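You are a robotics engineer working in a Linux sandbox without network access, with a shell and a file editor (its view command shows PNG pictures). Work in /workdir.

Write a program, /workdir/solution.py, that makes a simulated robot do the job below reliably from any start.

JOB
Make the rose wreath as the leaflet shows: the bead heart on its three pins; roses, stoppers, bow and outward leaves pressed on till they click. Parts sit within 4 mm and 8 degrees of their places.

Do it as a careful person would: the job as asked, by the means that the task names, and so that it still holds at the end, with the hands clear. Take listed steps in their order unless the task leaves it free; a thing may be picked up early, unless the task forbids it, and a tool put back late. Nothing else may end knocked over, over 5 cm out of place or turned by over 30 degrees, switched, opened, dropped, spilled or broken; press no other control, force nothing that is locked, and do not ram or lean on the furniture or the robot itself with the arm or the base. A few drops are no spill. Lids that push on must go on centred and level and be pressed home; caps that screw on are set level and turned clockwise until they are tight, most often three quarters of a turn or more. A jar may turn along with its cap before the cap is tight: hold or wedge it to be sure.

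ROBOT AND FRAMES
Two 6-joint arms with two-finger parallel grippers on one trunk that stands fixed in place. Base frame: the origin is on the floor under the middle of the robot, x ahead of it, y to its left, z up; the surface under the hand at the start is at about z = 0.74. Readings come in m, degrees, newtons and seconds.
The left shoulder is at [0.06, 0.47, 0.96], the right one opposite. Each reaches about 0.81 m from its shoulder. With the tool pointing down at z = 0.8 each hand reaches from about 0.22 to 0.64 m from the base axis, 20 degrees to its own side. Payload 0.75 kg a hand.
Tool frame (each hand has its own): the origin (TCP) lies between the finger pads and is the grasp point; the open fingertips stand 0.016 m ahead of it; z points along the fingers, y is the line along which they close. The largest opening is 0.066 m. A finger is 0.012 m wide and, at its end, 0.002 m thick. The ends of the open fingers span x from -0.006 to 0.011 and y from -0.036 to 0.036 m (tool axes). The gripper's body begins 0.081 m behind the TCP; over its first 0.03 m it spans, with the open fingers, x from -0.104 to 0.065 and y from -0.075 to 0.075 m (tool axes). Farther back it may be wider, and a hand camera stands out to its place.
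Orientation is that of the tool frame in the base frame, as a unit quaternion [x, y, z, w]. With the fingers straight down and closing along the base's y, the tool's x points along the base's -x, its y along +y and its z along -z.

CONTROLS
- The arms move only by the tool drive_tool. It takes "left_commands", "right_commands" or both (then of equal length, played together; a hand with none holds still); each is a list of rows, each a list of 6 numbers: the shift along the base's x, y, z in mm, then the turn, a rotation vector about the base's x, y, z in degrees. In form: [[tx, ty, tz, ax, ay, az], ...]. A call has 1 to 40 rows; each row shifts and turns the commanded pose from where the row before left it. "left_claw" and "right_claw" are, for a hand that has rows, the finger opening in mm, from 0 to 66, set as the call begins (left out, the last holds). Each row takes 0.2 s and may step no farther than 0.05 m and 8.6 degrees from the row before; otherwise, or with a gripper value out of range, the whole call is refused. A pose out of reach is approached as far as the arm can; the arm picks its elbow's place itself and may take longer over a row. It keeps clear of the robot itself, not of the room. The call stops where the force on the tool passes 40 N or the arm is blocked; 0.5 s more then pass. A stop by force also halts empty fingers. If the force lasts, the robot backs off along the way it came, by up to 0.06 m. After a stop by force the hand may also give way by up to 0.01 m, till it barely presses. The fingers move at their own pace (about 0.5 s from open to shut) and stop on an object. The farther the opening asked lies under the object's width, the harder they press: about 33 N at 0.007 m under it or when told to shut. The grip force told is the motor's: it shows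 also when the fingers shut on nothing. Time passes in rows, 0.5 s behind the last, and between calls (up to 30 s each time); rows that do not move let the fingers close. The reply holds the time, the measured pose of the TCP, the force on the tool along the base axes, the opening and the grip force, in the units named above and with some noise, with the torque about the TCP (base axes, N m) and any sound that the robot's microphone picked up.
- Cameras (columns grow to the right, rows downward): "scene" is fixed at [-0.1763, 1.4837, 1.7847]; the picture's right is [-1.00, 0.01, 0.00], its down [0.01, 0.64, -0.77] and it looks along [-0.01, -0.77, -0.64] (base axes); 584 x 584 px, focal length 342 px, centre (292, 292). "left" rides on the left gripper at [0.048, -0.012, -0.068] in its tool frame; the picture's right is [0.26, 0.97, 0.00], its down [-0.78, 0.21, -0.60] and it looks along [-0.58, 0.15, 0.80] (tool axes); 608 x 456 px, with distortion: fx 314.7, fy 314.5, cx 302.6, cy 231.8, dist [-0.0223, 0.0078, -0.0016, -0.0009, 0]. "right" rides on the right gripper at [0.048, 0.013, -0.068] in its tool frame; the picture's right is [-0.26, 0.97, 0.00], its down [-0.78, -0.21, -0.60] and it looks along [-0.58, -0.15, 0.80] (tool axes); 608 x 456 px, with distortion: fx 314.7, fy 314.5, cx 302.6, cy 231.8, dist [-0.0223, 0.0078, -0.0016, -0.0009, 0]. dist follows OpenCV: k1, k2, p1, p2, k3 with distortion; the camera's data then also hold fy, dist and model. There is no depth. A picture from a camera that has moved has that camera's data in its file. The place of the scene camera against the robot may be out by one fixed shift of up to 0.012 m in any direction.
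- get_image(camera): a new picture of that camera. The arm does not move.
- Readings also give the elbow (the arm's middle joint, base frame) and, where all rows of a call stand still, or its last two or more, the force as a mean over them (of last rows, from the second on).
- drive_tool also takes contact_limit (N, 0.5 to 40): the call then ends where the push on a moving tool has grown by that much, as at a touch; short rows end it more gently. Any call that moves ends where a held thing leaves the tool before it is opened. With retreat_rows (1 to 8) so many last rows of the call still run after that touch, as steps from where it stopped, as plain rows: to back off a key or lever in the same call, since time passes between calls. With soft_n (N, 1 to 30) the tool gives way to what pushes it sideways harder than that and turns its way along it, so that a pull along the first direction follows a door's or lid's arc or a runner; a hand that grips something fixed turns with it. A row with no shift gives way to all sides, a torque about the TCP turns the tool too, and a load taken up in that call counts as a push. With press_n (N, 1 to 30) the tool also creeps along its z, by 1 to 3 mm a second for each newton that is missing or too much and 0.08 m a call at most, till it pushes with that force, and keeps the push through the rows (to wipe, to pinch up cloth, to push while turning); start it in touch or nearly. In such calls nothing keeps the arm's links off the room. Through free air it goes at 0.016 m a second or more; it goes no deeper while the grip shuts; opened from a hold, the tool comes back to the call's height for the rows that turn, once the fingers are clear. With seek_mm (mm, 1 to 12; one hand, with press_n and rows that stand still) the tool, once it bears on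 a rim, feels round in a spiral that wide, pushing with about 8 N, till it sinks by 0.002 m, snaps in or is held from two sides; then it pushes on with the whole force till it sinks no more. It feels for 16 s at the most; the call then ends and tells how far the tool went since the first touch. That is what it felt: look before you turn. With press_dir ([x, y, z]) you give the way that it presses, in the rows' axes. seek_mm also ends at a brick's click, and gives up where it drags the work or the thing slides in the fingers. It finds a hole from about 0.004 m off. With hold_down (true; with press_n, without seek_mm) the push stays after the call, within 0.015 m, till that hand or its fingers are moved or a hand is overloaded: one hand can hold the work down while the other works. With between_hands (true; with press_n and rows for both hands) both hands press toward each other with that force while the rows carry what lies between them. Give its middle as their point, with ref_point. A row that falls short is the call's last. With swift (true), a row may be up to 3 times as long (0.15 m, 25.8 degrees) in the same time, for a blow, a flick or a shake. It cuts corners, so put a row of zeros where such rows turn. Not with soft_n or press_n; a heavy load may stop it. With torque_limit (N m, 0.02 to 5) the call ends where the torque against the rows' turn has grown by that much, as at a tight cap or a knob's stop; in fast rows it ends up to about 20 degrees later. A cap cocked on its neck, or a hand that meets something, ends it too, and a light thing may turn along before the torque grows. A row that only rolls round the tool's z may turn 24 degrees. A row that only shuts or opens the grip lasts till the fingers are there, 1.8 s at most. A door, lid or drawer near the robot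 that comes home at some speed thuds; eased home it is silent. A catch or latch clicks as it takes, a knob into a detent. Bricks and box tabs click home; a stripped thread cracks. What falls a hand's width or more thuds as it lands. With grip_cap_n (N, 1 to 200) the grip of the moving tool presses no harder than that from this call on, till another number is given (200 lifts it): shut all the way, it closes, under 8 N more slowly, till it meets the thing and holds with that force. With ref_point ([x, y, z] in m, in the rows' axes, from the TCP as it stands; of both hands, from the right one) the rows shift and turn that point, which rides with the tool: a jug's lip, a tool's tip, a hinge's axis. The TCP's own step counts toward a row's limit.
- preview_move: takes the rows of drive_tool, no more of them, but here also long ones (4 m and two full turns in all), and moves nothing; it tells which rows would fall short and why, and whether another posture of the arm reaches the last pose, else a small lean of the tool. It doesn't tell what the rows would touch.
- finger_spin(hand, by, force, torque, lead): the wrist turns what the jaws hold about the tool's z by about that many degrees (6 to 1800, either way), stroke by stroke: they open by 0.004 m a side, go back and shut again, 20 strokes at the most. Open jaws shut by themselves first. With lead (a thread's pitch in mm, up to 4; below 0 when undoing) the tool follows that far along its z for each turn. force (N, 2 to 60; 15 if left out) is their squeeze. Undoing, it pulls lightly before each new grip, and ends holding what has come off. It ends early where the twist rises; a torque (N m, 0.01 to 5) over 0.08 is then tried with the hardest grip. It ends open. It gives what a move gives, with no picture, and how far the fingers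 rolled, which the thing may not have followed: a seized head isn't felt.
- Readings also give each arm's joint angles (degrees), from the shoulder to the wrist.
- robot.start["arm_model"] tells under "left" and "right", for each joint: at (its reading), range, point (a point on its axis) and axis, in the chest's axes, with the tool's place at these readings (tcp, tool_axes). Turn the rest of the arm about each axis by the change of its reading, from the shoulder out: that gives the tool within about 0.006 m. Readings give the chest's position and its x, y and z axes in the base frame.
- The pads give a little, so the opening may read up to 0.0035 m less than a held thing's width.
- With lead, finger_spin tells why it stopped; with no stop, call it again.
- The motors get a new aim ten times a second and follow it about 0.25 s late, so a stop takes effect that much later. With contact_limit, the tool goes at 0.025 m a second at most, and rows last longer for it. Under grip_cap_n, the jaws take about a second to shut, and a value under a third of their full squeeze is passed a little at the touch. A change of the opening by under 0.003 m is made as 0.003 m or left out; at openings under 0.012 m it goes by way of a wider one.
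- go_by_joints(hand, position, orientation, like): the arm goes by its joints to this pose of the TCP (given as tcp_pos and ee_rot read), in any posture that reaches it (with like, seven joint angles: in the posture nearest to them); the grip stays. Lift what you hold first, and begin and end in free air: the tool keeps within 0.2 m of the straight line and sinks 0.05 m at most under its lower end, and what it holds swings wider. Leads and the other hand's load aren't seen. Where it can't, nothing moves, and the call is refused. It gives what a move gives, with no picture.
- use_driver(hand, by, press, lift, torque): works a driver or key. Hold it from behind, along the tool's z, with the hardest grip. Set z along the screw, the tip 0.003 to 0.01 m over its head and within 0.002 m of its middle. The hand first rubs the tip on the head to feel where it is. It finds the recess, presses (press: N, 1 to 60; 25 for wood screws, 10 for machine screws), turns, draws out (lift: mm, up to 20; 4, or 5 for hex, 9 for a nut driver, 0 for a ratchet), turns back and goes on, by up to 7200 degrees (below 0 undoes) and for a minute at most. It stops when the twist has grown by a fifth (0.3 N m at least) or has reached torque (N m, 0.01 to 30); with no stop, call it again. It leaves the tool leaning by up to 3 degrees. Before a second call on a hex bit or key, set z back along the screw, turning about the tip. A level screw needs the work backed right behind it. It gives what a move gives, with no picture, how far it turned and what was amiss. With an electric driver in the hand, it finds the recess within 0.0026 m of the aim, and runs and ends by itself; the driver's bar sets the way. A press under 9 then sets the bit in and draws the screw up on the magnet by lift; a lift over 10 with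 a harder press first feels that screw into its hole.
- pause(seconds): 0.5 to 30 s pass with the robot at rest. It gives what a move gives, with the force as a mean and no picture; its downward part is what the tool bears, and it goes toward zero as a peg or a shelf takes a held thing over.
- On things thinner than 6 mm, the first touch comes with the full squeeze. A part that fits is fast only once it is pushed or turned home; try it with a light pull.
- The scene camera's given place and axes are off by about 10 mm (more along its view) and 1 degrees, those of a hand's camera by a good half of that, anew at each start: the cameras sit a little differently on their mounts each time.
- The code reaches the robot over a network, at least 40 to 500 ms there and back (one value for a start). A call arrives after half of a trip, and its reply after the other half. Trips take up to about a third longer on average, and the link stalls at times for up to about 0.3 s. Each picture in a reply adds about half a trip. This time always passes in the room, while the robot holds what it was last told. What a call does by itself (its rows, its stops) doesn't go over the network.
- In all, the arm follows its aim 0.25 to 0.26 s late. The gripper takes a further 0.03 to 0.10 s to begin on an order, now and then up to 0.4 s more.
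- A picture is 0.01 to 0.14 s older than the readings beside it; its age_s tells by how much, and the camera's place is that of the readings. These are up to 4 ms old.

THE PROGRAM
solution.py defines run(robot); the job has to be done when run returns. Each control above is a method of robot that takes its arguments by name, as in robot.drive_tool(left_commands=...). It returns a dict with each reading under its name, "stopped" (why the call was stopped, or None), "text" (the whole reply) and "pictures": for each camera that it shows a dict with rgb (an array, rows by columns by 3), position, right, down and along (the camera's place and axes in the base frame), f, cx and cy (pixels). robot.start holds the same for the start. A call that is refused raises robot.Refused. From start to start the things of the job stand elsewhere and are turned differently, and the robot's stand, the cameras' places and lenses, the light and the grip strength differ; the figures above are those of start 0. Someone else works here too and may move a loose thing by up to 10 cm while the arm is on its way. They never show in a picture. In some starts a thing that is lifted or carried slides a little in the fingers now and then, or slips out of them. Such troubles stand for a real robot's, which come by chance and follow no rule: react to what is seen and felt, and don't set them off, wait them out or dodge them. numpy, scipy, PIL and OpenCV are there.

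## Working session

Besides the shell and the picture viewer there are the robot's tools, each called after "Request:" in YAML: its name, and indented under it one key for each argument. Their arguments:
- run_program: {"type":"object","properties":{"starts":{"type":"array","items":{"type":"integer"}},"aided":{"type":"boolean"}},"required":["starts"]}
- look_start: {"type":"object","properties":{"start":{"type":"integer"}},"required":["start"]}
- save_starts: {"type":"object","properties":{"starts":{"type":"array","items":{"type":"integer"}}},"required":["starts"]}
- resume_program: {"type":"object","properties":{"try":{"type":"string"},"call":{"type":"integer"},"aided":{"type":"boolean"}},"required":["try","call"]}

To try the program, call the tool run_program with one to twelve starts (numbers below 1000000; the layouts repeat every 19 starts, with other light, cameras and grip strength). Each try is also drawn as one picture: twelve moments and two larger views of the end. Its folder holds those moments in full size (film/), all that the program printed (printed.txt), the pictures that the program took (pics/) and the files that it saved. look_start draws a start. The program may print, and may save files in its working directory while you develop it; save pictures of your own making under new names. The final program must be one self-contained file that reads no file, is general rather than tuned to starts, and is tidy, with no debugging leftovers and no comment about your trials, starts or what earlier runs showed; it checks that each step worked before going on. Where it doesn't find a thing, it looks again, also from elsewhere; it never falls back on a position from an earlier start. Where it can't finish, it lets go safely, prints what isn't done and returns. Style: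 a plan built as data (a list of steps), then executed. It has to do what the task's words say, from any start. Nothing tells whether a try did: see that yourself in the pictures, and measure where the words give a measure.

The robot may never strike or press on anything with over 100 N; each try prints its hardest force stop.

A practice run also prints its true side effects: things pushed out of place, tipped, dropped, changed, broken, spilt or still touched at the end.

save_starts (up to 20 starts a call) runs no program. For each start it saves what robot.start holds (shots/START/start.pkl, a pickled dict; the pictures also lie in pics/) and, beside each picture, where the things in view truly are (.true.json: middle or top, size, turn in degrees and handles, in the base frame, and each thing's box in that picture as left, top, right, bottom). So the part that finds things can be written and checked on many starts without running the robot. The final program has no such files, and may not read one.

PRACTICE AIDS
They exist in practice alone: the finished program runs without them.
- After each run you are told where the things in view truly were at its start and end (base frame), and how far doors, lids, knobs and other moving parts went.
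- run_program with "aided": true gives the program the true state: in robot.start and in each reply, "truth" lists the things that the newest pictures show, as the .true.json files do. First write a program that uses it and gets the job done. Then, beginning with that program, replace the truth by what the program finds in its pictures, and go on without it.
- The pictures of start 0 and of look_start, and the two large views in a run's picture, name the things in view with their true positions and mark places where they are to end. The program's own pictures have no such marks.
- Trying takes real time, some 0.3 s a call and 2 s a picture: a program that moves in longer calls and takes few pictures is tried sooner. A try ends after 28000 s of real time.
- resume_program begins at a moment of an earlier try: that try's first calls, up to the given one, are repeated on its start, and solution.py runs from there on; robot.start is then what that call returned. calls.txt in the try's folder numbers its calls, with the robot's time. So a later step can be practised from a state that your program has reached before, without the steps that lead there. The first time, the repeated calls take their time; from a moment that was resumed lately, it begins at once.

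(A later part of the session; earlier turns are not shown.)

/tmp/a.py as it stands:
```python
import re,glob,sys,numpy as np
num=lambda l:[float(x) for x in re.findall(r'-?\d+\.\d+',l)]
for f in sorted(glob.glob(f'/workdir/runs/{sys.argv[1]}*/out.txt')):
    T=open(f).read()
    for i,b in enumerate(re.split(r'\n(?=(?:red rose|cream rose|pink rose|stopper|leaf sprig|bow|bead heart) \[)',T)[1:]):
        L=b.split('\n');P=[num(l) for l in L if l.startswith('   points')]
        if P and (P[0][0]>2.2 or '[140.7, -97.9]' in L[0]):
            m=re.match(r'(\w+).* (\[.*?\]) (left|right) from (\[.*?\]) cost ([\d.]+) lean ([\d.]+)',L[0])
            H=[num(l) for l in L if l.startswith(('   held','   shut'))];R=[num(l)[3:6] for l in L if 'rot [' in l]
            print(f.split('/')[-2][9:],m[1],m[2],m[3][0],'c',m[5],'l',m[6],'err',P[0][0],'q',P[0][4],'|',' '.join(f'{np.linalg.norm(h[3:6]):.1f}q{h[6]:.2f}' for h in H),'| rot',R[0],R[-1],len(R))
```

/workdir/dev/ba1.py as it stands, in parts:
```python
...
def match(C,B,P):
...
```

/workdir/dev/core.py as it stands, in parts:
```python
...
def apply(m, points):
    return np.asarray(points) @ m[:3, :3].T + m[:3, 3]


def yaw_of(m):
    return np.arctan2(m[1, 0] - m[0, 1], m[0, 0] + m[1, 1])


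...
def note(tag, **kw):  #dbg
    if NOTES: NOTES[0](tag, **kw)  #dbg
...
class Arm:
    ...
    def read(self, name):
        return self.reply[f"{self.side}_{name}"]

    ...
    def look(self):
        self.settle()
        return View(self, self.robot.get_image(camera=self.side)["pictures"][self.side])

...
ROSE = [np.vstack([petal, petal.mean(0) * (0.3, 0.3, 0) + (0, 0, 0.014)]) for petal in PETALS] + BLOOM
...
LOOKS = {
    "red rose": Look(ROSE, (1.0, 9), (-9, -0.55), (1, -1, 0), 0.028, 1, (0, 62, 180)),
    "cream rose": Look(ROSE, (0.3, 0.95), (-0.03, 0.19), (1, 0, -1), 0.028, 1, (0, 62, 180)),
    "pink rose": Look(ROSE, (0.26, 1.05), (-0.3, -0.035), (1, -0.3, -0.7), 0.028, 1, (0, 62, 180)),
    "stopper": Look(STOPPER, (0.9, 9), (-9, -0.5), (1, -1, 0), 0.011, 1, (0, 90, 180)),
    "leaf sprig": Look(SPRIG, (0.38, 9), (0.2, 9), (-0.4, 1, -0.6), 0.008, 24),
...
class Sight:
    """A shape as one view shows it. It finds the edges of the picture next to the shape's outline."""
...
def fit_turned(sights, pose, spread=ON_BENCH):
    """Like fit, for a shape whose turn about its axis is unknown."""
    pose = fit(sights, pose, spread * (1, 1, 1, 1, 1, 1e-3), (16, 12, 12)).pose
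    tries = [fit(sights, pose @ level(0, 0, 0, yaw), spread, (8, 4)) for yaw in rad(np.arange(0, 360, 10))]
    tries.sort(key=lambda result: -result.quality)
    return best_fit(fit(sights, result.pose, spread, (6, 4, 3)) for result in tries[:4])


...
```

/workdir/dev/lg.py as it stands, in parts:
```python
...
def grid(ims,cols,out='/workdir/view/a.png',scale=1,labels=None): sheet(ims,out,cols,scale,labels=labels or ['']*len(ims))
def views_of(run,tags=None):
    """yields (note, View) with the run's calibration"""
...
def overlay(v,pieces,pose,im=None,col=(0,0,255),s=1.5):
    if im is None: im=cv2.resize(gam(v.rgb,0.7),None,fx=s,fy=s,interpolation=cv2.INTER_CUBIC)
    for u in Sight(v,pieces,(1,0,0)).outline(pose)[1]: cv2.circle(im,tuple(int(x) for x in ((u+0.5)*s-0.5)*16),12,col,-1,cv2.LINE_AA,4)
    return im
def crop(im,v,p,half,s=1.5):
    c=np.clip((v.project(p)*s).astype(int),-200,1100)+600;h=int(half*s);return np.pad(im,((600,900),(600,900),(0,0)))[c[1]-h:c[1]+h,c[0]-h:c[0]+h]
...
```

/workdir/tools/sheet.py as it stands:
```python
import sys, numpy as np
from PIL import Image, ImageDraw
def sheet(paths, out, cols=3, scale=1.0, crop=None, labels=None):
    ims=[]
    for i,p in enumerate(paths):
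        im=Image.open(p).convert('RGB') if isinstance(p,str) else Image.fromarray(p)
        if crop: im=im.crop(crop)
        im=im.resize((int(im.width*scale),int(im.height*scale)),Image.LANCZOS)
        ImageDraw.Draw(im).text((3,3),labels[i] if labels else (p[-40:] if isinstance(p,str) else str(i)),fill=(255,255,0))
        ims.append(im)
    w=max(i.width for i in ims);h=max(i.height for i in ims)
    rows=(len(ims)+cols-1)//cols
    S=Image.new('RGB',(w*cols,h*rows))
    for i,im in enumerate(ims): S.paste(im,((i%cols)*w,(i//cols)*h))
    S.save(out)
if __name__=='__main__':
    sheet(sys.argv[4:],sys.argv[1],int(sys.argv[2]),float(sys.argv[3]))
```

```bash
cd /workdir; python3 dev/brief.py 024 | cut -c1-250 | head -80; python3 /tmp/a.py 024
```

```text
== 024_start56 END cpu 47.663422812 wall 1628.3187279701233 calls 801
203 cream[82.0, -36.0] r [ 584. -358.] c2.63 l22.0 dabs1  0.8/0q0.2 3.2/0q0.1
465 bead[0.0, 0.0] l [360. 407.] c5.58 l7.0 dabs0 watch4 
737 bow[-126.0, 0.0] l [280. -28.] c6.33 l0.0 dabs6  
   dabs [3, 2, 1, 1, 1, 2, 1, 1, 1, 1, 1, 1, 1, 2, 1, 1, 1, 1, 6]
== 024_start57 END cpu 146.916058138 wall 900.3494141101837 calls 507
92 red[30.0, 27.0] l [ 376. -138.] c3.87 l32.0 dabs0   the red rose is no longer where it was call 95 [(None, '', 0.0601, [0.357, -0.106, 0.816])]
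179 red[30.0, -27.0] l [ 380. -140.] c5.02 l32.0 dabs0   the red rose is no longer where it was call 183 [(None, 'snap', 0.0595, [0.361, -0.107, 0.81])]
223 red[30.0, -27.0] l [ 378. -140.] c4.94 l32.0 dabs0   the red rose is no longer where it was call 227 [(None, 'snap', 0.0595, [0.361, -0.104, 0.808])]
266 red[30.0, -27.0] l [ 380. -140.] c5.0 l32.0 dabs0   the red rose is no longer where it was call 270 [(None, 'snap', 0.0595, [0.358, -0.104, 0.811])]
299 red[30.0, -27.0] r [ 338. -444.] c5.52 l37.0 dabs0   the red rose is no longer where it was call 303 [(None, '', 0.0601, [0.367, -0.466, 0.825])]
342 red[30.0, -27.0] l [ 380. -140.] c5.0 l32.0 dabs0   the red rose is no longer where it was call 346 [(None, 'snap', 0.0595, [0.359, -0.106, 0.813])]
375 red[30.0, -27.0] r [ 338. -444.] c5.52 l37.0 dabs0   the red rose is no longer where it was call 379 [(None, '', 0.0601, [0.366, -0.467, 0.828])]
407 red[30.0, -27.0] r [ 554. -532.] c5.08 l8.0 via dabs0   the red rose is no longer where it was call 411 [(None, '', 0.0601, [0.54, -0.531, 0.819])]
450 red[30.0, -27.0] l [ 380. -140.] c5.0 l32.0 dabs0   the red rose is no longer where it was call 455 [(None, 'snap', 0.0595, [0.356, -0.105, 0.812])]
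484 red[30.0, -27.0] r [ 338. -444.] c5.53 l37.0 dabs0   the red rose is no longer where it was call 488 [(None, '', 0.0601, [0.365, -0.469, 0.826])] ed rose
   dabs [1]
== 024_start58 END cpu 42.848555789 wall 1409.7242081165314 calls 794
415 bead[0.0, 0.0] l [360. 330.] c4.44 l0.0 dabs0 watch4 
   dabs [1, 1, 1, 2, 1, 1, 1, 1, 1, 1, 1, 4, 1, 1, 1, 1, 1, 1, 1]
== 024_start59 END cpu 57.051597649 wall 1494.279866695404 calls 849
360 pink[27.0, 80.0] r [ 248. -212.] c5.54 l0.0 via dabs0  0.3/0q0.2
407 pink[78.0, -91.0] r [ 324. -346.] c0.9 l8.0 dabs0   the pink rose is no longer where it was call 411 [(None, 'snap', 0.0603, [0.329, -0.353, 0.825])]
517 bead[0.0, 0.0] l [326. 428.] c6.43 l7.0 dabs0 watch4 
   dabs [1, 2, 1, 3, 1, 1, 1, 1, 1, 1, 1, 1, 1, 1, 1, 1, 1, 2, 1]
== 024_start60 END cpu 57.561325161 wall 1529.5346982479095 calls 811
213 cream[82.0, -36.0] r [ 256. -228.] c3.75 l22.0 dabs3  1.0/0q0.2 1.0/0q0.1
454 pink[78.0, 91.0] r [ 346. -162.] c5.09 l8.0 via dabs0  0.2/6q0.2
496 bead[0.0, 0.0] l [358. 413.] c5.78 l7.0 dabs0 watch4 
   dabs [3, 1, 1, 3, 1, 1, 1, 1, 1, 1, 1, 1, 1, 1, 1, 1, 1, 1, 2]
== 024_start61 END cpu 44.751332475 wall 1320.1414694786072 calls 754
423 bead[0.0, 0.0] l [340. 417.] c6.32 l7.0 dabs0 watch4 
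   dabs [1, 1, 1, 1, 1, 1, 1, 1, 1, 2, 1, 1, 1, 1, 1, 1, 1, 1, 3]
== 024_start62 END cpu 45.740247285 wall 1337.5803072452545 calls 760
457 bead[0.0, 0.0] l [339. 421.] c6.03 l7.0 dabs0 watch4 
   dabs [2, 1, 1, 1, 1, 3, 1, 1, 1, 1, 1, 1, 1, 1, 1, 1, 1, 1, 1]
== 024_start63 END cpu 50.173508849 wall 1410.1003642082214 calls 805
90 red[30.0, 27.0] r [ 590. -174.] c1.89 l22.0 dabs1  0.1/6q0.2 0.2/6q0.2
411 pink[78.0, 91.0] l [308. -61.] c0.23 l8.0 dabs7  
463 bead[0.0, 0.0] l [361. 402.] c5.55 l7.0 dabs0 watch4 
   dabs [1, 1, 1, 1, 2, 2, 1, 1, 1, 1, 7, 1, 1, 1, 1, 1, 1, 1, 1]
== 024_start64 END cpu 48.249417454 wall 1451.6684656143188 calls 779
343 pink[27.0, 80.0] r [ 244. -268.] c5.37 l0.0 via dabs0  0.5/0q0.2
458 bead[0.0, 0.0] l [341. 416.] c6.29 l7.0 dabs0 watch4 
   dabs [1, 1, 1, 1, 1, 2, 1, 1, 1, 1, 1, 1, 1, 1, 1, 1, 1, 1, 1]
== 024_start65 END cpu 48.956057826 wall 1460.000117301941 calls 806
492 bead[0.0, 0.0] l [356. 416.] c5.76 l7.0 dabs0 watch4 
   dabs [1, 1, 1, 2, 1, 1, 1, 1, 1, 2, 2, 1, 1, 1, 1, 1, 1, 1, 1]
== 024_start66 END cpu 58.67363539 wall 1477.5827057361603 calls 844
91 red[30.0, 27.0] r [ 552. -242.] c2.45 l27.0 dabs13  
229 cream[82.0, -36.0] r [ 542. -346.] c2.56 l16.0 dabs0   the cream rose is no longer where it was call 233 [(None, 'snap', 0.0603, [0.521, -0.356, 0.818])]
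524 bead[0.0, 0.0] l [348. 420.] c5.98 l7.0 dabs0 watch4 
   dabs [13, 1, 2, 1, 1, 1, 2, 2, 1, 1, 1, 1, 1, 1, 1, 1, 1, 1, 5]
== 024_start67 END cpu 46.445589005 wall 1267.9166593551636 calls 724
417 bead[0.0, 0.0] l [354. 407.] c5.85 l7.0 dabs0 watch4 
   dabs [1, 1, 1, 1, 1, 1, 1, 1, 1, 1, 1, 1, 1, 1, 1, 1, 1, 1, 1]
56 leaf [140.7, -97.9] l c 7.45 l 27.0 err 0.93 q 0.93 | 1.0q0.91 2.0q0.84 2.0q0.83 | rot [-0.2, -0.2, -0.2] [-0.7, 0.3, 0.4] 5
56 bow [-126.0, 0.0] l c 6.33 l 0.0 err 3.15 q 0.86 | 3.1q0.80 0.2q0.67 0.2q0.66 | rot [0.2, -0.1, -0.2] [1.8, 0.5, -0.1] 21
58 leaf [140.7, -97.9] r c 0.43 l 8.0 err 0.53 q 0.86 | 0.8q0.68 2.3q0.83 2.4q0.85 | rot [-0.2, 0.3, 0.0] [0.2, 0.5, -0.6] 6
58 bow [-126.0, 0.0] r c 6.3 l 0.0 err 3.29 q 0.9 | 0.9q0.68 6.2q0.44 10.3q0.69 | rot [0.2, -0.1, -0.0] [-0.8, -0.9, 2.0] 7
59 leaf [140.7, -97.9] l c 5.43 l 22.0 err 1.06 q 0.88 | 0.2q0.86 2.2q0.86 2.2q0.85 | rot [-0.2, -0.1, -0.1] [-0.8, -0.1, 0.3] 4
60 leaf [140.7, -97.9] l c 8.54 l 27.0 err 3.68 q 0.94 | 0.6q0.59 4.0q0.83 4.0q0.80 | rot [-0.0, 0.1, -0.3] [-0.8, 0.1, -0.0] 5
60 bow [-126.0, 0.0] l c 6.31 l 0.0 err 4.89 q 0.85 | 1.9q0.82 0.6q0.68 0.9q0.58 | rot [0.2, 0.0, -0.2] [1.1, 0.8, 0.3] 9
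61 leaf [140.7, -97.9] l c 5.88 l 27.0 err 0.25 q 0.85 | 0.4q0.77 2.4q0.87 2.4q0.88 | rot [-0.8, -0.3, 0.2] [-0.6, -0.0, 0.2] 4
62 leaf [140.7, -97.9] l c 7.58 l 27.0 err 5.44 q 0.89 | 1.6q0.50 0.8q0.75 0.8q0.69 | rot [-0.2, -0.3, -0.0] [-0.6, -0.1, 0.6] 6
63 leaf [140.7, -97.9] l c 6.37 l 27.0 err 1.23 q 0.91 | 1.6q0.80 2.8q0.88 3.4q0.89 | rot [0.0, -0.3, -0.3] [-0.8, -0.1, 0.1] 6
64 leaf [140.7, -97.9] l c 5.08 l 27.0 err 0.75 q 0.91 | 2.1q0.72 1.4q0.74 1.4q0.73 | rot [0.2, 0.4, 0.2] [-0.1, 1.1, 0.1] 4
65 leaf [140.7, -97.9] l c 8.27 l 27.0 err 1.24 q 0.93 | 2.7q0.66 2.0q0.71 2.0q0.69 | rot [-0.5, 0.1, 0.0] [-1.2, -0.0, 0.3] 5
66 leaf [140.7, -97.9] l c 8.27 l 27.0 err 2.48 q 0.92 | 2.1q0.67 1.6q0.83 1.6q0.82 | rot [-0.0, 0.1, 0.3] [-0.4, -0.6, 0.2] 4
67 leaf [140.7, 97.9] l c 0.12 l 0.0 err 3.07 q 0.96 | 0.2q0.83 3.1q0.82 3.1q0.82 | rot [0.3, 0.2, -0.0] [0.2, -0.1, 0.1] 4
67 leaf [140.7, -97.9] l c 7.96 l 27.0 err 1.68 q 0.95 | 2.9q0.83 1.2q0.86 1.2q0.86 | rot [0.1, 0.0, 0.3] [0.1, 0.1, 0.1] 7
```

```bash
cd /workdir; head -90 runs/024_start57/out.txt | cut -c1-260
```

```text
form guess 9.5 2
calib left 8 [0.3, 0.35, 0.41] 1.2 [7.22, 3.97, 3.52] [-0.53, 0.01, 0.0, 0.0, -0.03, -0.12, -1.46, -1.39, 0.78]
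calib right 18 [0.35, 0.41, 0.41] 3.88 [-1.54, 4.05, -5.71] [0.1, -0.23, -0.25, 0.0, 0.54, 0.39, -0.89, -1.0, -1.91]
   form [-0.05, 0.01] -0.28 q 0.91 880
survey {'red rose': [[238, -232], [376, -138]], 'cream rose': [[556, -240], [378, -66], [264, -60]], 'pink rose': [[606, -160], [452, -96], [262, -136], [348, -218], [578, -84], [446, -250]], 'bead heart': [[366, 518]], 'leaf sprig': [[610, 292], [564, 590], [
red rose [30.0, 27.0] left from [376.0, -138.0] cost 3.87 lean 32.0 via None call 92
   inspect [4.63, 0.08] 0.59 134
red rose: the red rose is no longer where it was
TROUBLE the red rose is no longer where it was call 95 [(None, '', 0.0601, [0.357, -0.106, 0.816])]
   form [0.0, -0.19] -0.27 q 0.93 702
   strays red rose [(np.float32(0.267), [382.0, -140.0]), (np.float32(0.18), [342.0, -446.0]), (np.float32(0.0), [384.0, -64.0]), (np.float32(0.0), [330.0, -548.0]), (np.float32(0.0), [468.0, -432.0])]
survey {'red rose': [[238, -232], [378, -138, '?']], 'cream rose': [[556, -240], [262, -60], [796, 362]], 'pink rose': [[444, -246], [608, -160], [452, -96], [262, -136], [348, -218], [574, -82]], 'bead heart': [[366, 517]], 'leaf sprig': [[610, 291], [564, 59
red rose [30.0, 27.0] right from [238.0, -232.0] cost 5.08 lean 0.0 via [340.0, -28.0] call 124
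   inspect [1.63, 3.95] 0.95 180
   at [0.33, 0.47, -0.36] 1 
   shut [-0.48, -0.18, 0.09] [0.05, -0.06, 0.66] 0.87 w 43.1 g 25.1 grip [3.01, -0.16, 35.75]
   held [-0.03, 0.14, 0.21] [0.0, 0.0, 0.0] q 0.62 0.62 90 w 43.1
   set [-1.74, -0.68, -0.38]
red rose [30.0, 27.0] left from [338.26, -28.68] cost 0.05 lean 8.0 via None call 141
   inspect [0.31, -0.37] 0.92 180
   at [-0.39, -0.41, -1.37] 0.6 
   shut [0.5, -0.11, 0.21] [-0.11, -0.03, 0.06] 0.75 w 43.7 g 25.1 grip [5.84, 0.44, 34.15]
   held [-0.03, 0.02, 0.09] [-0.0, 0.01, 0.01] q 0.8 0.83 90 w 43.7
   held [-0.04, 0.03, 0.11] [-0.0, 0.01, 0.01] q 0.81 0.81 90 w 43.7
   form [-0.02, -0.16] -0.28 q 0.92 536
     near [-1.25, 1.78, 25.65] rot [0.5, 0.7, -0.0] F [-0.6, 0.4, 1.2] 
     in [0.65, 0.17, 13.46] rot [0.3, 0.5, -0.0] F [0.7, -0.2, 1.7] 
     down [0.14, 0.57, 1.54] rot [0.3, 0.5, 0.0] F [0.5, -0.0, 1.9] 
     press 4 [-0.58, 0.56, 1.42] rot [0.5, 0.6, -0.1] F [0.3, 1.3, 6.1] 
     press 8 [-0.24, 0.99, 0.42] rot [0.5, 0.7, 0.0] F [1.0, 1.0, 9.4] snap
EXAMINE red rose [378.0, -138.0] 3 tilt 0.0 score 0.65 call 179
red rose [30.0, -27.0] left from [380.0, -140.0] cost 5.02 lean 32.0 via None call 179
   inspect [0.6, 1.92] 0.52 137
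red rose: the red rose is no longer where it was
TROUBLE the red rose is no longer where it was call 183 [(None, 'snap', 0.0595, [0.361, -0.107, 0.81])]
   form [-0.65, 0.47] -0.38 q 0.91 1016
   strays red rose [(np.float32(0.269), [382.0, -140.0]), (np.float32(0.189), [342.0, -450.0]), (np.float32(0.0), [622.0, -578.0]), (np.float32(0.0), [352.0, -220.0]), (np.float32(0.0), [334.0, -554.0])]
   strays pink rose [(np.float32(0.265), [352.0, -220.0]), (np.float32(0.184), [466.0, -436.0]), (np.float32(0.022), [622.0, -578.0]), (np.float32(0.022), [342.0, -450.0]), (np.float32(0.01), [458.0, -552.0])]
survey {'red rose': [[376, -138, '?']], 'cream rose': [[264, -56], [556, -238], [378, -64]], 'pink rose': [[444, -248], [606, -160], [262, -134], [578, -84], [452, -96], [352, -220, '?']], 'bead heart': [[366, 518]], 'leaf sprig': [[610, 291], [564, 590], [248
EXAMINE red rose [376.0, -138.0] 3 tilt 0.0 score 0.65 call 223
red rose [30.0, -27.0] left from [378.0, -140.0] cost 4.94 lean 32.0 via None call 223
   inspect [3.02, 1.5] 0.52 132
red rose: the red rose is no longer where it was
TROUBLE the red rose is no longer where it was call 227 [(None, 'snap', 0.0595, [0.361, -0.104, 0.808])]
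   form [0.05, 0.06] -0.35 q 0.92 821
   strays red rose [(np.float32(0.269), [382.0, -140.0]), (np.float32(0.173), [340.0, -446.0]), (np.float32(0.0), [332.0, -550.0]), (np.float32(0.0), [458.0, -546.0]), (np.float32(0.0), [468.0, -434.0])]
survey {'red rose': [[376, -138, '?']], 'cream rose': [[556, -240], [264, -60], [374, -60]], 'pink rose': [[606, -160], [262, -134], [578, -80], [452, -96], [350, -218], [448, -246]], 'bead heart': [[366, 518]], 'leaf sprig': [[610, 292], [248, 237], [564, 590
EXAMINE red rose [376.0, -138.0] 3 tilt 0.0 score 0.65 call 266
red rose [30.0, -27.0] left from [380.0, -140.0] cost 5.0 lean 32.0 via None call 266
   inspect [1.04, 1.58] 0.55 134
red rose: the red rose is no longer where it was
TROUBLE the red rose is no longer where it was call 270 [(None, 'snap', 0.0595, [0.358, -0.104, 0.811])]
   form [-0.0, 0.01] -0.43 q 0.93 669
   strays red rose [(np.float32(0.268), [380.0, -140.0]), (np.float32(0.177), [340.0, -446.0]), (np.float32(0.0), [330.0, -548.0]), (np.float32(0.0), [378.0, -58.0]), (np.float32(0.0), [468.0, -434.0])]
survey {'red rose': [[338, -444]], 'cream rose': [[556, -240], [262, -60], [798, 360]], 'pink rose': [[444, -246], [452, -96], [606, -160], [262, -136], [350, -220], [574, -82]], 'bead heart': [[366, 517]], 'leaf sprig': [[609, 291], [564, 590], [266, 435], [2
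red rose [30.0, -27.0] right from [338.0, -444.0] cost 5.52 lean 37.0 via None call 299
   inspect [4.41, -11.13] 0.25 170
   inspect [5.0, -6.54] 0.3 185
red rose: the red rose is no longer where it was
TROUBLE the red rose is no longer where it was call 303 [(None, '', 0.0601, [0.367, -0.466, 0.825])]
   form [0.03, -0.12] -0.39 q 0.91 986
   strays red rose [(np.float32(0.268), [382.0, -140.0]), (np.float32(0.189), [342.0, -450.0]), (np.float32(0.0), [622.0, -576.0]), (np.float32(0.0), [332.0, -552.0]), (np.float32(0.0), [458.0, -552.0])]
survey {'red rose': [[376, -138, '?']], 'cream rose': [[264, -60], [556, -240], [372, -58]], 'pink rose': [[606, -160], [444, -246], [262, -134], [452, -96], [574, -82], [350, -218]], 'bead heart': [[366, 518]], 'leaf sprig': [[248, 238], [564, 590], [610, 291
EXAMINE red rose [376.0, -138.0] 3 tilt 0.0 score 0.64 call 342
red rose [30.0, -27.0] left from [380.0, -140.0] cost 5.0 lean 32.0 via None call 342
   inspect [0.55, 2.27] 0.57 137
red rose: the red rose is no longer where it was
TROUBLE the red rose is no longer where it was call 346 [(None, 'snap', 0.0595, [0.359, -0.106, 0.813])]
   form [-0.01, -0.03] -0.33 q 0.91 847
   strays red rose [(np.float32(0.268), [382.0, -140.0]), (np.float32(0.171), [340.0, -446.0]), (np.float32(0.0), [332.0, -550.0]), (np.float32(0.0), [458.0, -546.0]), (np.float32(0.0), [468.0, -434.0])]
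survey {'red rose': [[338, -444]], 'cream rose': [[556, -240], [266, -60], [374, -60]], 'pink rose': [[606, -160], [262, -134], [452, -96], [578, -80], [446, -250], [348, -218]], 'bead heart': [[366, 518]], 'leaf sprig': [[610, 292], [248, 237], [564, 590], [2
red rose [30.0, -27.0] right from [338.0, -444.0] cost 5.52 lean 37.0 via None call 375
   inspect [2.05, -11.18] 0.24 179
   inspect [5.09, -6.96] 0.31 191
red rose: the red rose is no longer where it was
TROUBLE the red rose is no longer where it was call 379 [(None, '', 0.0601, [0.366, -0.467, 0.828])]
   form [0.04, 0.03] -0.36 q 0.92 677
   strays red rose [(np.float32(0.267), [380.0, -140.0]), (np.float32(0.178), [342.0, -446.0]), (np.float32(0.0), [330.0, -548.0]), (np.float32(0.0), [378.0, -58.0]), (np.float32(0.0), [468.0, -434.0])]
survey {'red rose': [[554, -532]], 'cream rose': [[556, -240], [262, -60], [796, 362]], 'pink rose': [[444, -246], [452, -96], [606, -160], [262, -136], [348, -218], [574, -82]], 'bead heart': [[366, 518]], 'leaf sprig': [[610, 291], [564, 590], [266, 436], [2
red rose [30.0, -27.0] right from [554.0, -532.0] cost 5.08 lean 8.0 via [324.0, -12.0] call 407
   inspect [-8.57, 1.99] 0.14 201
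   inspect [-3.06, -1.13] 0.18 189
red rose: the red rose is no longer where it was
TROUBLE the red rose is no longer where it was call 411 [(None, '', 0.0601, [0.54, -0.531, 0.819])]
   form [0.05, 0.12] -0.37 q 0.91 972
   strays red rose [(np.float32(0.27), [382.0, -140.0]), (np.float32(0.189), [342.0, -450.0]), (np.float32(0.0), [622.0, -578.0]), (np.float32(0.0), [332.0, -552.0]), (np.float32(0.0), [458.0, -552.0])]
survey {'red rose': [[376, -138, '?']], 'cream rose': [[264, -60], [554, -238], [372, -58]], 'pink rose': [[446, -248], [606, -160], [262, -134], [452, -96], [578, -84], [350, -218]], 'bead heart': [[367, 518]], 'leaf sprig': [[609, 291], [565, 590], [249, 238
EXAMINE red rose [376.0, -138.0] 3 tilt 0.0 score 0.64 call 450
red rose [30.0, -27.0] left from [380.0, -140.0] cost 5.0 lean 32.0 via None call 450
   inspect [0.62, 1.48] 0.55 131
```

```bash
cd /workdir; cat dev/lg.py; ls runs/024_start57/pics | head -50 | tr '\n' ' '; cat /tmp/ed.py
```

```text
import sys,pickle,glob,os
sys.path.insert(0,'/workdir/dev');sys.path.insert(0,'/workdir/tools')
from core import *
from sheet import sheet
np.set_printoptions(precision=4,suppress=True,linewidth=200)
class Fake:
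    def __init__(s,start): s.start=start
def load(run):
    path=glob.glob(f'/workdir/runs/{run}*/log.pkl')[0] if not os.path.exists(f'/workdir/runs/{run}/log.pkl') else f'/workdir/runs/{run}/log.pkl'
    log=pickle.load(open(path,'rb'))
    files=sorted([f for f in glob.glob(os.path.dirname(path)+'/pics/*.png') if int(os.path.basename(f).split('_')[0])>0],key=lambda f:int(os.path.basename(f).split('_')[0]))
    for f,r in zip(files,[r for n,kw,r in log if n=='get_image']): r['file']=f
    r=Fake(log[0][2]);arms={h:Arm(r,h) for h in HANDS}
    return log,arms
def pic(reply):
    c,p=next(iter(reply['pictures'].items()));p=dict(p)
    if p['rgb'] is None: p['rgb']=np.array(Image.open(reply['file']).convert('RGB'))
    if p['rgb'].ndim<3: p['rgb']=cv2.imdecode(p['rgb'],1)
    return c,p
def gam(rgb,g=0.7):
    x=rgb.astype(np.float32);x=x/np.percentile(x,99.5)
    return (255*np.clip(x,0,1)**g).astype(np.uint8)
from PIL import Image,ImageDraw
def plot(series,title='',size=(330,220),equal=False):
    """series: list of (x,y,colour or list of colours,line)"""
    im=Image.new('RGB',size,'white');d=ImageDraw.Draw(im)
    X=np.concatenate([np.ravel(s[0]) for s in series]);Y=np.concatenate([np.ravel(s[1]) for s in series])
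    x0,x1,y0,y1=X.min(),X.max()+1e-9,Y.min(),Y.max()+1e-9
    if equal:
        s=max((x1-x0)/(size[0]-50),(y1-y0)/(size[1]-35));x1=x0+s*(size[0]-50);y1=y0+s*(size[1]-35)
    f=lambda x,y:(40+(x-x0)/(x1-x0)*(size[0]-50),size[1]-18-(y-y0)/(y1-y0)*(size[1]-35))
    def ticks(a,b):
        st=10**np.floor(np.log10((b-a)/2.5));st*=max([k for k in(1,2,5) if (b-a)/(st*k)>=2.5]);return np.arange(np.ceil(a/st),np.floor(b/st)+1)*st
    for t in ticks(x0,x1): d.line([f(t,y0),f(t,y1)],fill=(220,220,220));d.text((f(t,y0)[0]-8,size[1]-14),f'{t:.4g}',fill='black')
    for t in ticks(y0,y1): d.line([f(x0,t),f(x1,t)],fill=(220,220,220) if abs(t)>1e-12 else (120,120,120));d.text((1,f(x0,t)[1]-5),f'{t:.4g}',fill='black')
    for s in series:
        P=[f(x,y) for x,y in zip(s[0],s[1])]
        if len(s)>3 and s[3]: d.line(P,fill=s[2])
        for i,(x,y) in enumerate(P): d.ellipse([x-1.5,y-1.5,x+1.5,y+1.5],fill=s[2] if isinstance(s[2],(str,tuple)) else s[2][i])
    d.text((45,1),title,fill='black');return np.array(im)
def grid(ims,cols,out='/workdir/view/a.png',scale=1,labels=None): sheet(ims,out,cols,scale,labels=labels or ['']*len(ims))
def views_of(run,tags=None):
    """yields (note, View) with the run's calibration"""
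    log,arms=load(run);out=[];form=None
    for n,kw,r in log:
        if n=='note' and kw['tag']=='calib':
            for a,e in zip(arms.values(),kw['errors']): a.set_errors(e)
            form=kw['form']
    note={}
    for n,kw,r in log:
        if n in('drive_tool','pause','go_by_joints'):
            for a in arms.values(): a.reply=r
        elif n=='note' and kw['tag'] not in('aim','calib'): note=kw
        elif n=='get_image':
            if tags is None or note.get('tag') in tags:
                c,p=pic(r)
                if c in arms: v=View(arms[c],p);v.truth=r.get('truth');v.n=r.get('n');v.note=note;out.append(v)
            note={}
    return out,arms,form
def draw(v,pts,col=(0,255,0),im=None,s=2,g=0.7,r=1):
    if im is None: im=cv2.resize(gam(v.rgb,g),None,fx=s,fy=s,interpolation=cv2.INTER_CUBIC)
    for u in v.project(pts).reshape(-1,2): cv2.circle(im,tuple(int(x) for x in np.clip((u+0.5)*s-0.5,-1e4,1e4)*16),r*16,col,-1,cv2.LINE_AA,4)
    return im
def truth_conv(form,truth):
    c=np.array([t for t in truth if 'form' in t['name']][0]['centre'])
    return lambda t:level(*apply(form,[t['centre'][0]-c[0]+0.012,t['centre'][1]-c[1],0]),rad(t['yaw'])+yaw_of(form))
def ortho(v,M,z,half=0.04,n=200):
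    g=(np.arange(n)+0.5)/n*2*half-half;X,Y=np.meshgrid(g,-g)
    return sample(v.rgb,v.project(apply(M,np.stack([X,Y,X*0+z],-1))))
def closeups(run,name):
    V,arms,form=views_of(run,('close','survey'));conv=truth_conv(form,sum([v.truth for v in V],[]));out=[]
    for v in V:
        if v.note['tag']=='close' and name in v.note['name']:
            c=[t for t in v.truth if t['name']==v.note['name'].replace('_part','')]
            if c:
                t=min(c,key=lambda t:norm(conv(t)[:3,3]-v.note['p']));v.part=conv(t);v.t=t;v.run=run;out.append(v)
    return out
def overlay(v,pieces,pose,im=None,col=(0,0,255),s=1.5):
    if im is None: im=cv2.resize(gam(v.rgb,0.7),None,fx=s,fy=s,interpolation=cv2.INTER_CUBIC)
    for u in Sight(v,pieces,(1,0,0)).outline(pose)[1]: cv2.circle(im,tuple(int(x) for x in ((u+0.5)*s-0.5)*16),12,col,-1,cv2.LINE_AA,4)
    return im
def crop(im,v,p,half,s=1.5):
    c=np.clip((v.project(p)*s).astype(int),-200,1100)+600;h=int(half*s);return np.pad(im,((600,900),(600,900),(0,0)))[c[1]-h:c[1]+h,c[0]-h:c[0]+h]
_load=load
def load(run):
    log,arms=_load(run)
    if int(run[:3])<17:
        for h,a in arms.items():
            st=log[0][2];told=frame(Rotation.from_matrix(np.transpose(st["arm_model"][h]["tool_axes"])).as_matrix(),st[h+"_tcp_pos"])
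            a.told_mount=inv(told)@camera_pose(st["pictures"][h]);a.camera_shift=np.zeros(3);a.set_errors(a.errors)
    return log,arms
000_left.json 000_left.png 000_right.json 000_right.png 000_scene.json 000_scene.png 005_left.json 005_left.png 009_left.json 009_left.png 012_left.json 012_left.png 016_left.json 016_left.png 020_left.json 020_left.png 024_left.json 024_left.png 028_left.json 028_left.png 031_left.json 031_left.png 035_left.json 035_left.png 042_right.json 042_right.png 047_right.json 047_right.png 052_right.json 052_right.png 056_right.json 056_right.png 060_right.json 060_right.png 065_right.json 065_right.png 070_right.json 070_right.png 075_right.json 075_right.png 080_right.json 080_right.png 085_right.json 085_right.png 089_right.json 089_right.png 092_right.json 092_right.png 096_right.json 096_right.png def sub(path,old,new,count=1):
    s=open(path).read();assert s.count(old)>=1,(path,old);assert count!=1 or s.count(old)==1,(path,old,s.count(old))
    open(path,'w').write(s.replace(old,new))
def between(path,a,b,new):
    s=open(path).read();assert s.count(a)==1,(a,s.count(a));i=s.index(a);j=s.index(b,i+1)
    open(path,'w').write(s[:i]+new+s[j:])
```

```bash
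cd /workdir; cat > /tmp/v1.py <<'E'
import sys;sys.path.insert(0,'/workdir/dev')
from lg import *
V,arms,form=views_of('024_start57',('hover',))
ims=[];labs=[]
for v in V[:5]:
    pose=v.note['pose'];look=LOOKS['red rose']
    r=fit_turned([Sight(v,ROSE,look.mix)],pose)
    print(v.arm.side,v.n,r.quality,r.seen,(r.pose[:2,3]*1e3),np.degrees(yaw_of(r.pose)),v.arm.mat_colour)
    im=overlay(v,ROSE,r.pose,s=3)
    ims.append(crop(im,v,apply(r.pose,(0,0,0.025)),70,3) if 0 else cv2.resize(overlay(v,ROSE,r.pose,s=1.5),None,fx=0.7,fy=0.7,interpolation=cv2.INTER_AREA))
grid(ims[:4],2)
E
python3 /tmp/v1.py
```

```text
left 95 0.5882831386632881 134 [ 380.6299 -137.922 ] 171.5410359974364 [102.7982 114.7608 131.5803]
right 128 0.9474663527771932 180 [ 239.6312 -228.0465] 145.8566851719294 [112.8292 123.3286 142.1655]
left 145 0.9174137886193556 183 [338.569  -29.0402] -65.25780668174218 [102.7982 114.7608 131.5803]
left 183 0.5223885147054342 137 [ 380.5971 -138.0761] 171.7346354279648 [102.7982 114.7608 131.5803]
left 227 0.520891202332518 132 [ 381.0233 -138.5041] 172.9152655403585 [102.7982 114.7608 131.5803]
```

View /workdir/view/a.png

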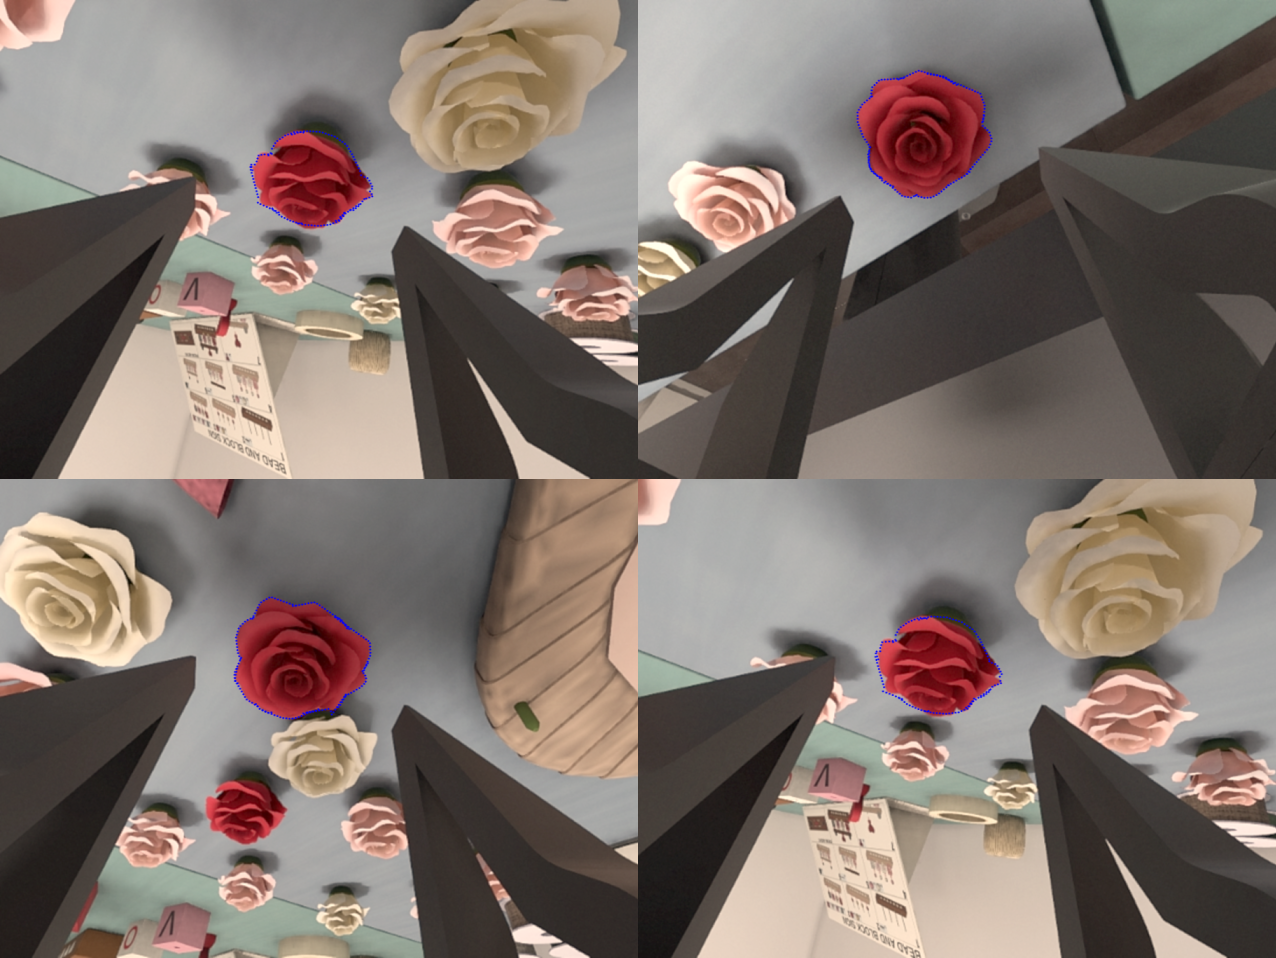

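```bash
cd /workdir; cat > /tmp/s1.py <<'E'
import glob,re,numpy as np,collections
rows=[]
for f in sorted(glob.glob('/workdir/runs/0*_start*/out.txt')):
    run=f.split('/')[-2]
    if int(run[:3])<14: continue
    L=open(f).read().split('\n')
    for i,l in enumerate(L):
        m=re.match(r'(\w+ ?\w*) \[.*\] (left|right) from .* lean ([\d.]+) via',l)
        if not m: continue
        q=[];j=i+1
        while L[j].startswith('   inspect'):
            mm=re.match(r'   inspect \[(.*), (.*)\] ([\d.]+) (\d+)',L[j]);q.append((float(mm[3]),np.hypot(float(mm[1]),float(mm[2]))));j+=1
        if q: rows.append((m[1],float(m[3]),max(q)[0],max(q)[1],run,'no longer' in L[j]))
for kind in('rose','stopper','leaf','bow','heart'):
    for lean in sorted({r[1] for r in rows if kind in r[0]}):
        q=np.array([r[2] for r in rows if kind in r[0] and r[1]==lean and not r[5]])
        bad=[(r[2],round(r[3]),r[4][:3]+'/'+r[4][9:],r[0][:2]) for r in rows if kind in r[0] and r[1]==lean and r[5]]
        if kind=='heart' and not bad: continue
        print(kind,lean,len(q),np.percentile(q,[0,5,50]).round(2) if len(q) else '',[b for b in bad if b[0]>0.3])
E
python3 /tmp/s1.py | cut -c1-330
```

```text
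rose 0.0 154 [0.61 0.9  0.93] [(0.42, 11, '019/23', 'pi')]
rose 8.0 221 [0.7  0.85 0.92] [(0.38, 4, '014/19', 'pi')]
rose 10.0 19 [0.73 0.85 0.93] []
rose 16.0 141 [0.74 0.81 0.89] [(0.38, 5, '020/44', 'cr')]
rose 22.0 79 [0.62 0.67 0.81] [(0.56, 5, '014/19', 'pi'), (0.52, 0, '019/36', 'pi'), (0.52, 2, '019/36', 'pi'), (0.52, 11, '019/37', 'cr')]
rose 25.0 2 [0.88 0.88 0.9 ] []
rose 27.0 52 [0.66 0.69 0.76] [(0.44, 1, '014/11', 're'), (0.46, 1, '014/11', 're'), (0.36, 25, '014/11', 're'), (0.47, 1, '014/11', 're'), (0.37, 18, '014/11', 're'), (0.44, 1, '014/11', 're'), (0.36, 17, '014/11', 're'), (0.45, 1, '014/11', 're'), (0.37, 21, '014/11', 're'), (0.36, 5, '019/22', 're')]
rose 32.0 5 [0.69 0.69 0.73] [(0.59, 5, '024/57', 're'), (0.52, 2, '024/57', 're'), (0.52, 3, '024/57', 're'), (0.55, 2, '024/57', 're'), (0.57, 2, '024/57', 're'), (0.55, 2, '024/57', 're')]
rose 37.0 2 [0.63 0.63 0.64] [(0.41, 4, '014/19', 're'), (0.41, 4, '014/19', 're'), (0.38, 15, '014/19', 're'), (0.37, 15, '014/19', 're'), (0.42, 4, '014/19', 're'), (0.44, 4, '014/19', 're'), (0.37, 15, '014/19', 're'), (0.43, 4, '014/19', 're'), (0.37, 15, '014/19', 're'), (0.37, 15, '014/19', 're'), (0.6, 5, '020/38', 're'),
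stopper 0.0 44 [0.64 0.7  0.87] [(0.36, 19, '019/24', 'st')]
stopper 8.0 36 [0.82 0.86 0.9 ] [(0.55, 2, '021/41', 'st'), (0.57, 2, '021/41', 'st'), (0.59, 2, '021/44', 'st'), (0.53, 1, '021/44', 'st')]
stopper 10.0 11 [0.72 0.77 0.87] []
stopper 16.0 61 [0.67 0.87 0.9 ] []
stopper 22.0 2 [0.86 0.86 0.9 ] []
stopper 25.0 1 [0.84 0.84 0.84] []
stopper 27.0 4 [0.88 0.88 0.9 ] []
stopper 32.0 4 [0.77 0.78 0.82] []
stopper 37.0 8 [0.81 0.82 0.91] []
stopper 42.0 1 [0.78 0.78 0.78] []
leaf 0.0 154 [0.74 0.82 0.92] []
leaf 8.0 25 [0.79 0.83 0.92] []
leaf 10.0 9 [0.83 0.84 0.9 ] []
leaf 16.0 29 [0.87 0.88 0.94] []
leaf 22.0 14 [0.77 0.8  0.9 ] []
leaf 27.0 46 [0.73 0.85 0.92] []
leaf 37.0 1 [0.9 0.9 0.9] []
bow 0.0 38 [0.79 0.84 0.9 ] []
bow 8.0 10 [0.76 0.77 0.84] []
bow 10.0 1 [0.89 0.89 0.89] []
```

```bash
cd /workdir; ls -t dev/*.py /tmp/*.py | head -60 | tr '\n' ' '; nproc; grep -l "BOW" dev/*.py /tmp/*.py | tr '\n' ' '
```

```text
/tmp/s1.py /tmp/v1.py dev/core.py dev/final_out.py dev/e8.py /tmp/b.py /tmp/h6.py /tmp/h5.py /tmp/h4.py /tmp/h3.py /tmp/h2.py /tmp/h.py /tmp/g.py /tmp/d.py dev/simplan.py /tmp/f.py /tmp/e.py /tmp/c.py /tmp/a.py /tmp/oldcore.py dev/final.py dev/stops.py /tmp/t2.py /tmp/t.py dev/an59.py dev/an58.py /tmp/e1.py dev/an57.py dev/e10.py dev/an56.py dev/an55.py dev/an54.py dev/rec.py /tmp/ed.py dev/an53.py dev/lg.py dev/an52.py dev/an51.py dev/an50.py dev/an49.py dev/an48.py /tmp/solution_014.py dev/an47.py dev/an46.py dev/an45.py dev/an44.py dev/an43.py dev/an42.py dev/brief.py dev/an41.py dev/an40.py dev/an39.py dev/e9.py dev/an38.py dev/an37.py dev/an36.py dev/an35.py dev/an34.py dev/an33.py dev/an32.py 2
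dev/an30.py dev/an36.py dev/core.py dev/final_out.py /tmp/e.py /tmp/f.py /tmp/oldcore.py /tmp/solution_014.py 
```

```bash
cd /workdir; cat /tmp/e.py; echo ------; cat /tmp/f.py | head -50; grep -l PETALS dev/an*.py; ls runs | cut -c1-3 | uniq -c | tr '\n' ' '
```

```text
import sys; sys.path.insert(0,'/workdir/dev')
import core
from lg import *
from multiprocessing import Pool
core.say=lambda *a,**k:None
R=[r for r in pickle.load(open('/tmp/leaves.pkl','rb')) if r['kind']==sys.argv[1]]
loop=corners("""3 6.5 9.9, -2 5 8.5, 3 7 7, -2 7 7, 11 42 9, -15 42 10, 10.9 39 15.5, -15 40 15, 11.5 38 4, -15 38 6, 7.2 25 14, -9.5 24 15, 7 26 3.5, -7 27 3.5""")[0]
NEW=[BOW[0]]+both_sides(loop)+BOW[3:]
class A:
    def __init__(s): s.v=None
    def read(s,n): return s.v.opening if n=='grip_width' else 30
    @property
    def pose(s): return s.v.tool
def run1(a):
    r,new=a
    if new: core.LOOKS['bow']=core.LOOKS['bow']._replace(pieces=NEW)
    else: core.LOOKS['bow']=core.LOOKS['bow']._replace(pieces=BOW)
    arm=A();s=r['views'][1];arm.v=s
    part=core.Part(r['kind'],s.note['pose'])
    h=core.Held(arm,part,s);h.measure();qs=[]
    for v in r['views'][2:4]:
        arm.v=v;qs.append(h.check(v))
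    est=np.degrees(yaw_of(inv(r['g0'])@h.grip))
    return est,qs[-1],h.grip,h.pieces
if __name__=='__main__':
  with Pool(2) as p: O=[p.map(run1,[(r,n) for r in R]) for n in (0,1)]
  ims=[];labels=[]
  for r,a,b in sorted(zip(R,*O),key=lambda t:t[0]['heading']):
    print(r['run'][9:],r['side'][0],'h%.0f'%r['heading'],'logged err %.1f old %.1f q%.2f new %.1f q%.2f'%(r['err'],r['true']-a[0],a[1],r['true']-b[0],b[1]))
    if r['run'][9:] in('41','37','32','42','46','55','26','25'):
        v=r['views'][3];ims.append(crop(overlay(v,b[3],v.tool@b[2]),v,apply(v.tool,(0,0,0.02)),130));labels.append(r['run'][9:])
  print([np.sqrt(np.mean([(r['true']-a[0])**2 for r,a in zip(R,o)])) for o in O])
  grid(ims,4,labels=labels)
------
import sys; sys.argv=['',sys.argv[1]]
exec(open('/tmp/e.py').read().split("if __name__")[0])
def variant(scale,bulge=0):
    def flattened(self,grip):
        pieces, ratio = self.part.look.pieces, (self.arm.read("grip_width") + 0.0009) / self.part.grasp.width*scale
        a=grip[1,:3];b=np.cross(a,(0,0,1));b/=norm(b)
        return squashed(squashed(pieces,a,min(ratio,1)),b,1+bulge)
    core.Held.flattened=flattened
def job(a):
    variant(*a[1]);return run1((a[0],sys.argv[1]=='bow'))[:2]
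if __name__=='__main__':
    if sys.argv[1]!='bow': R=[r for r in R if not(r['lean']>12 and abs(r['heading'])<90)]
    for var in[(1,0),(0.96,0),(0.92,0),(0.96,0.03),(1,0.03)]:
        with Pool(2) as p: O=np.array(p.map(job,[(r,var) for r in R]))
        e=np.array([r['true'] for r in R])-O[:,0]
        print(var,'rms %.2f max'%np.sqrt(np.mean(e**2)),np.sort(abs(e))[-4:].round(1),'q %.2f min %.2f'%(O[:,1].mean(),O[:,1].min()),flush=True)
    if sys.argv[1]=='bow':
        for B in(BOW,NEW):
            q=[fit([Sight(r['views'][0],B,(1,-1,0))],r['views'][1].note['pose']) for r in R]
            print('hover q',np.mean([x.quality for x in q]),np.min([x.quality for x in q]),'yaw',np.std([np.degrees(yaw_of(inv(x.pose)@r['views'][1].note['pose'])) for x,r in zip(q,R)]))
      1 002       1 003       2 004       4 005       3 006       2 007       2 008       3 009       2 010       4 011       1 012       1 013       6 014       1 015       1 016       8 017       5 018      12 019      12 020       5 021       3 022       4 023      12 024 
```

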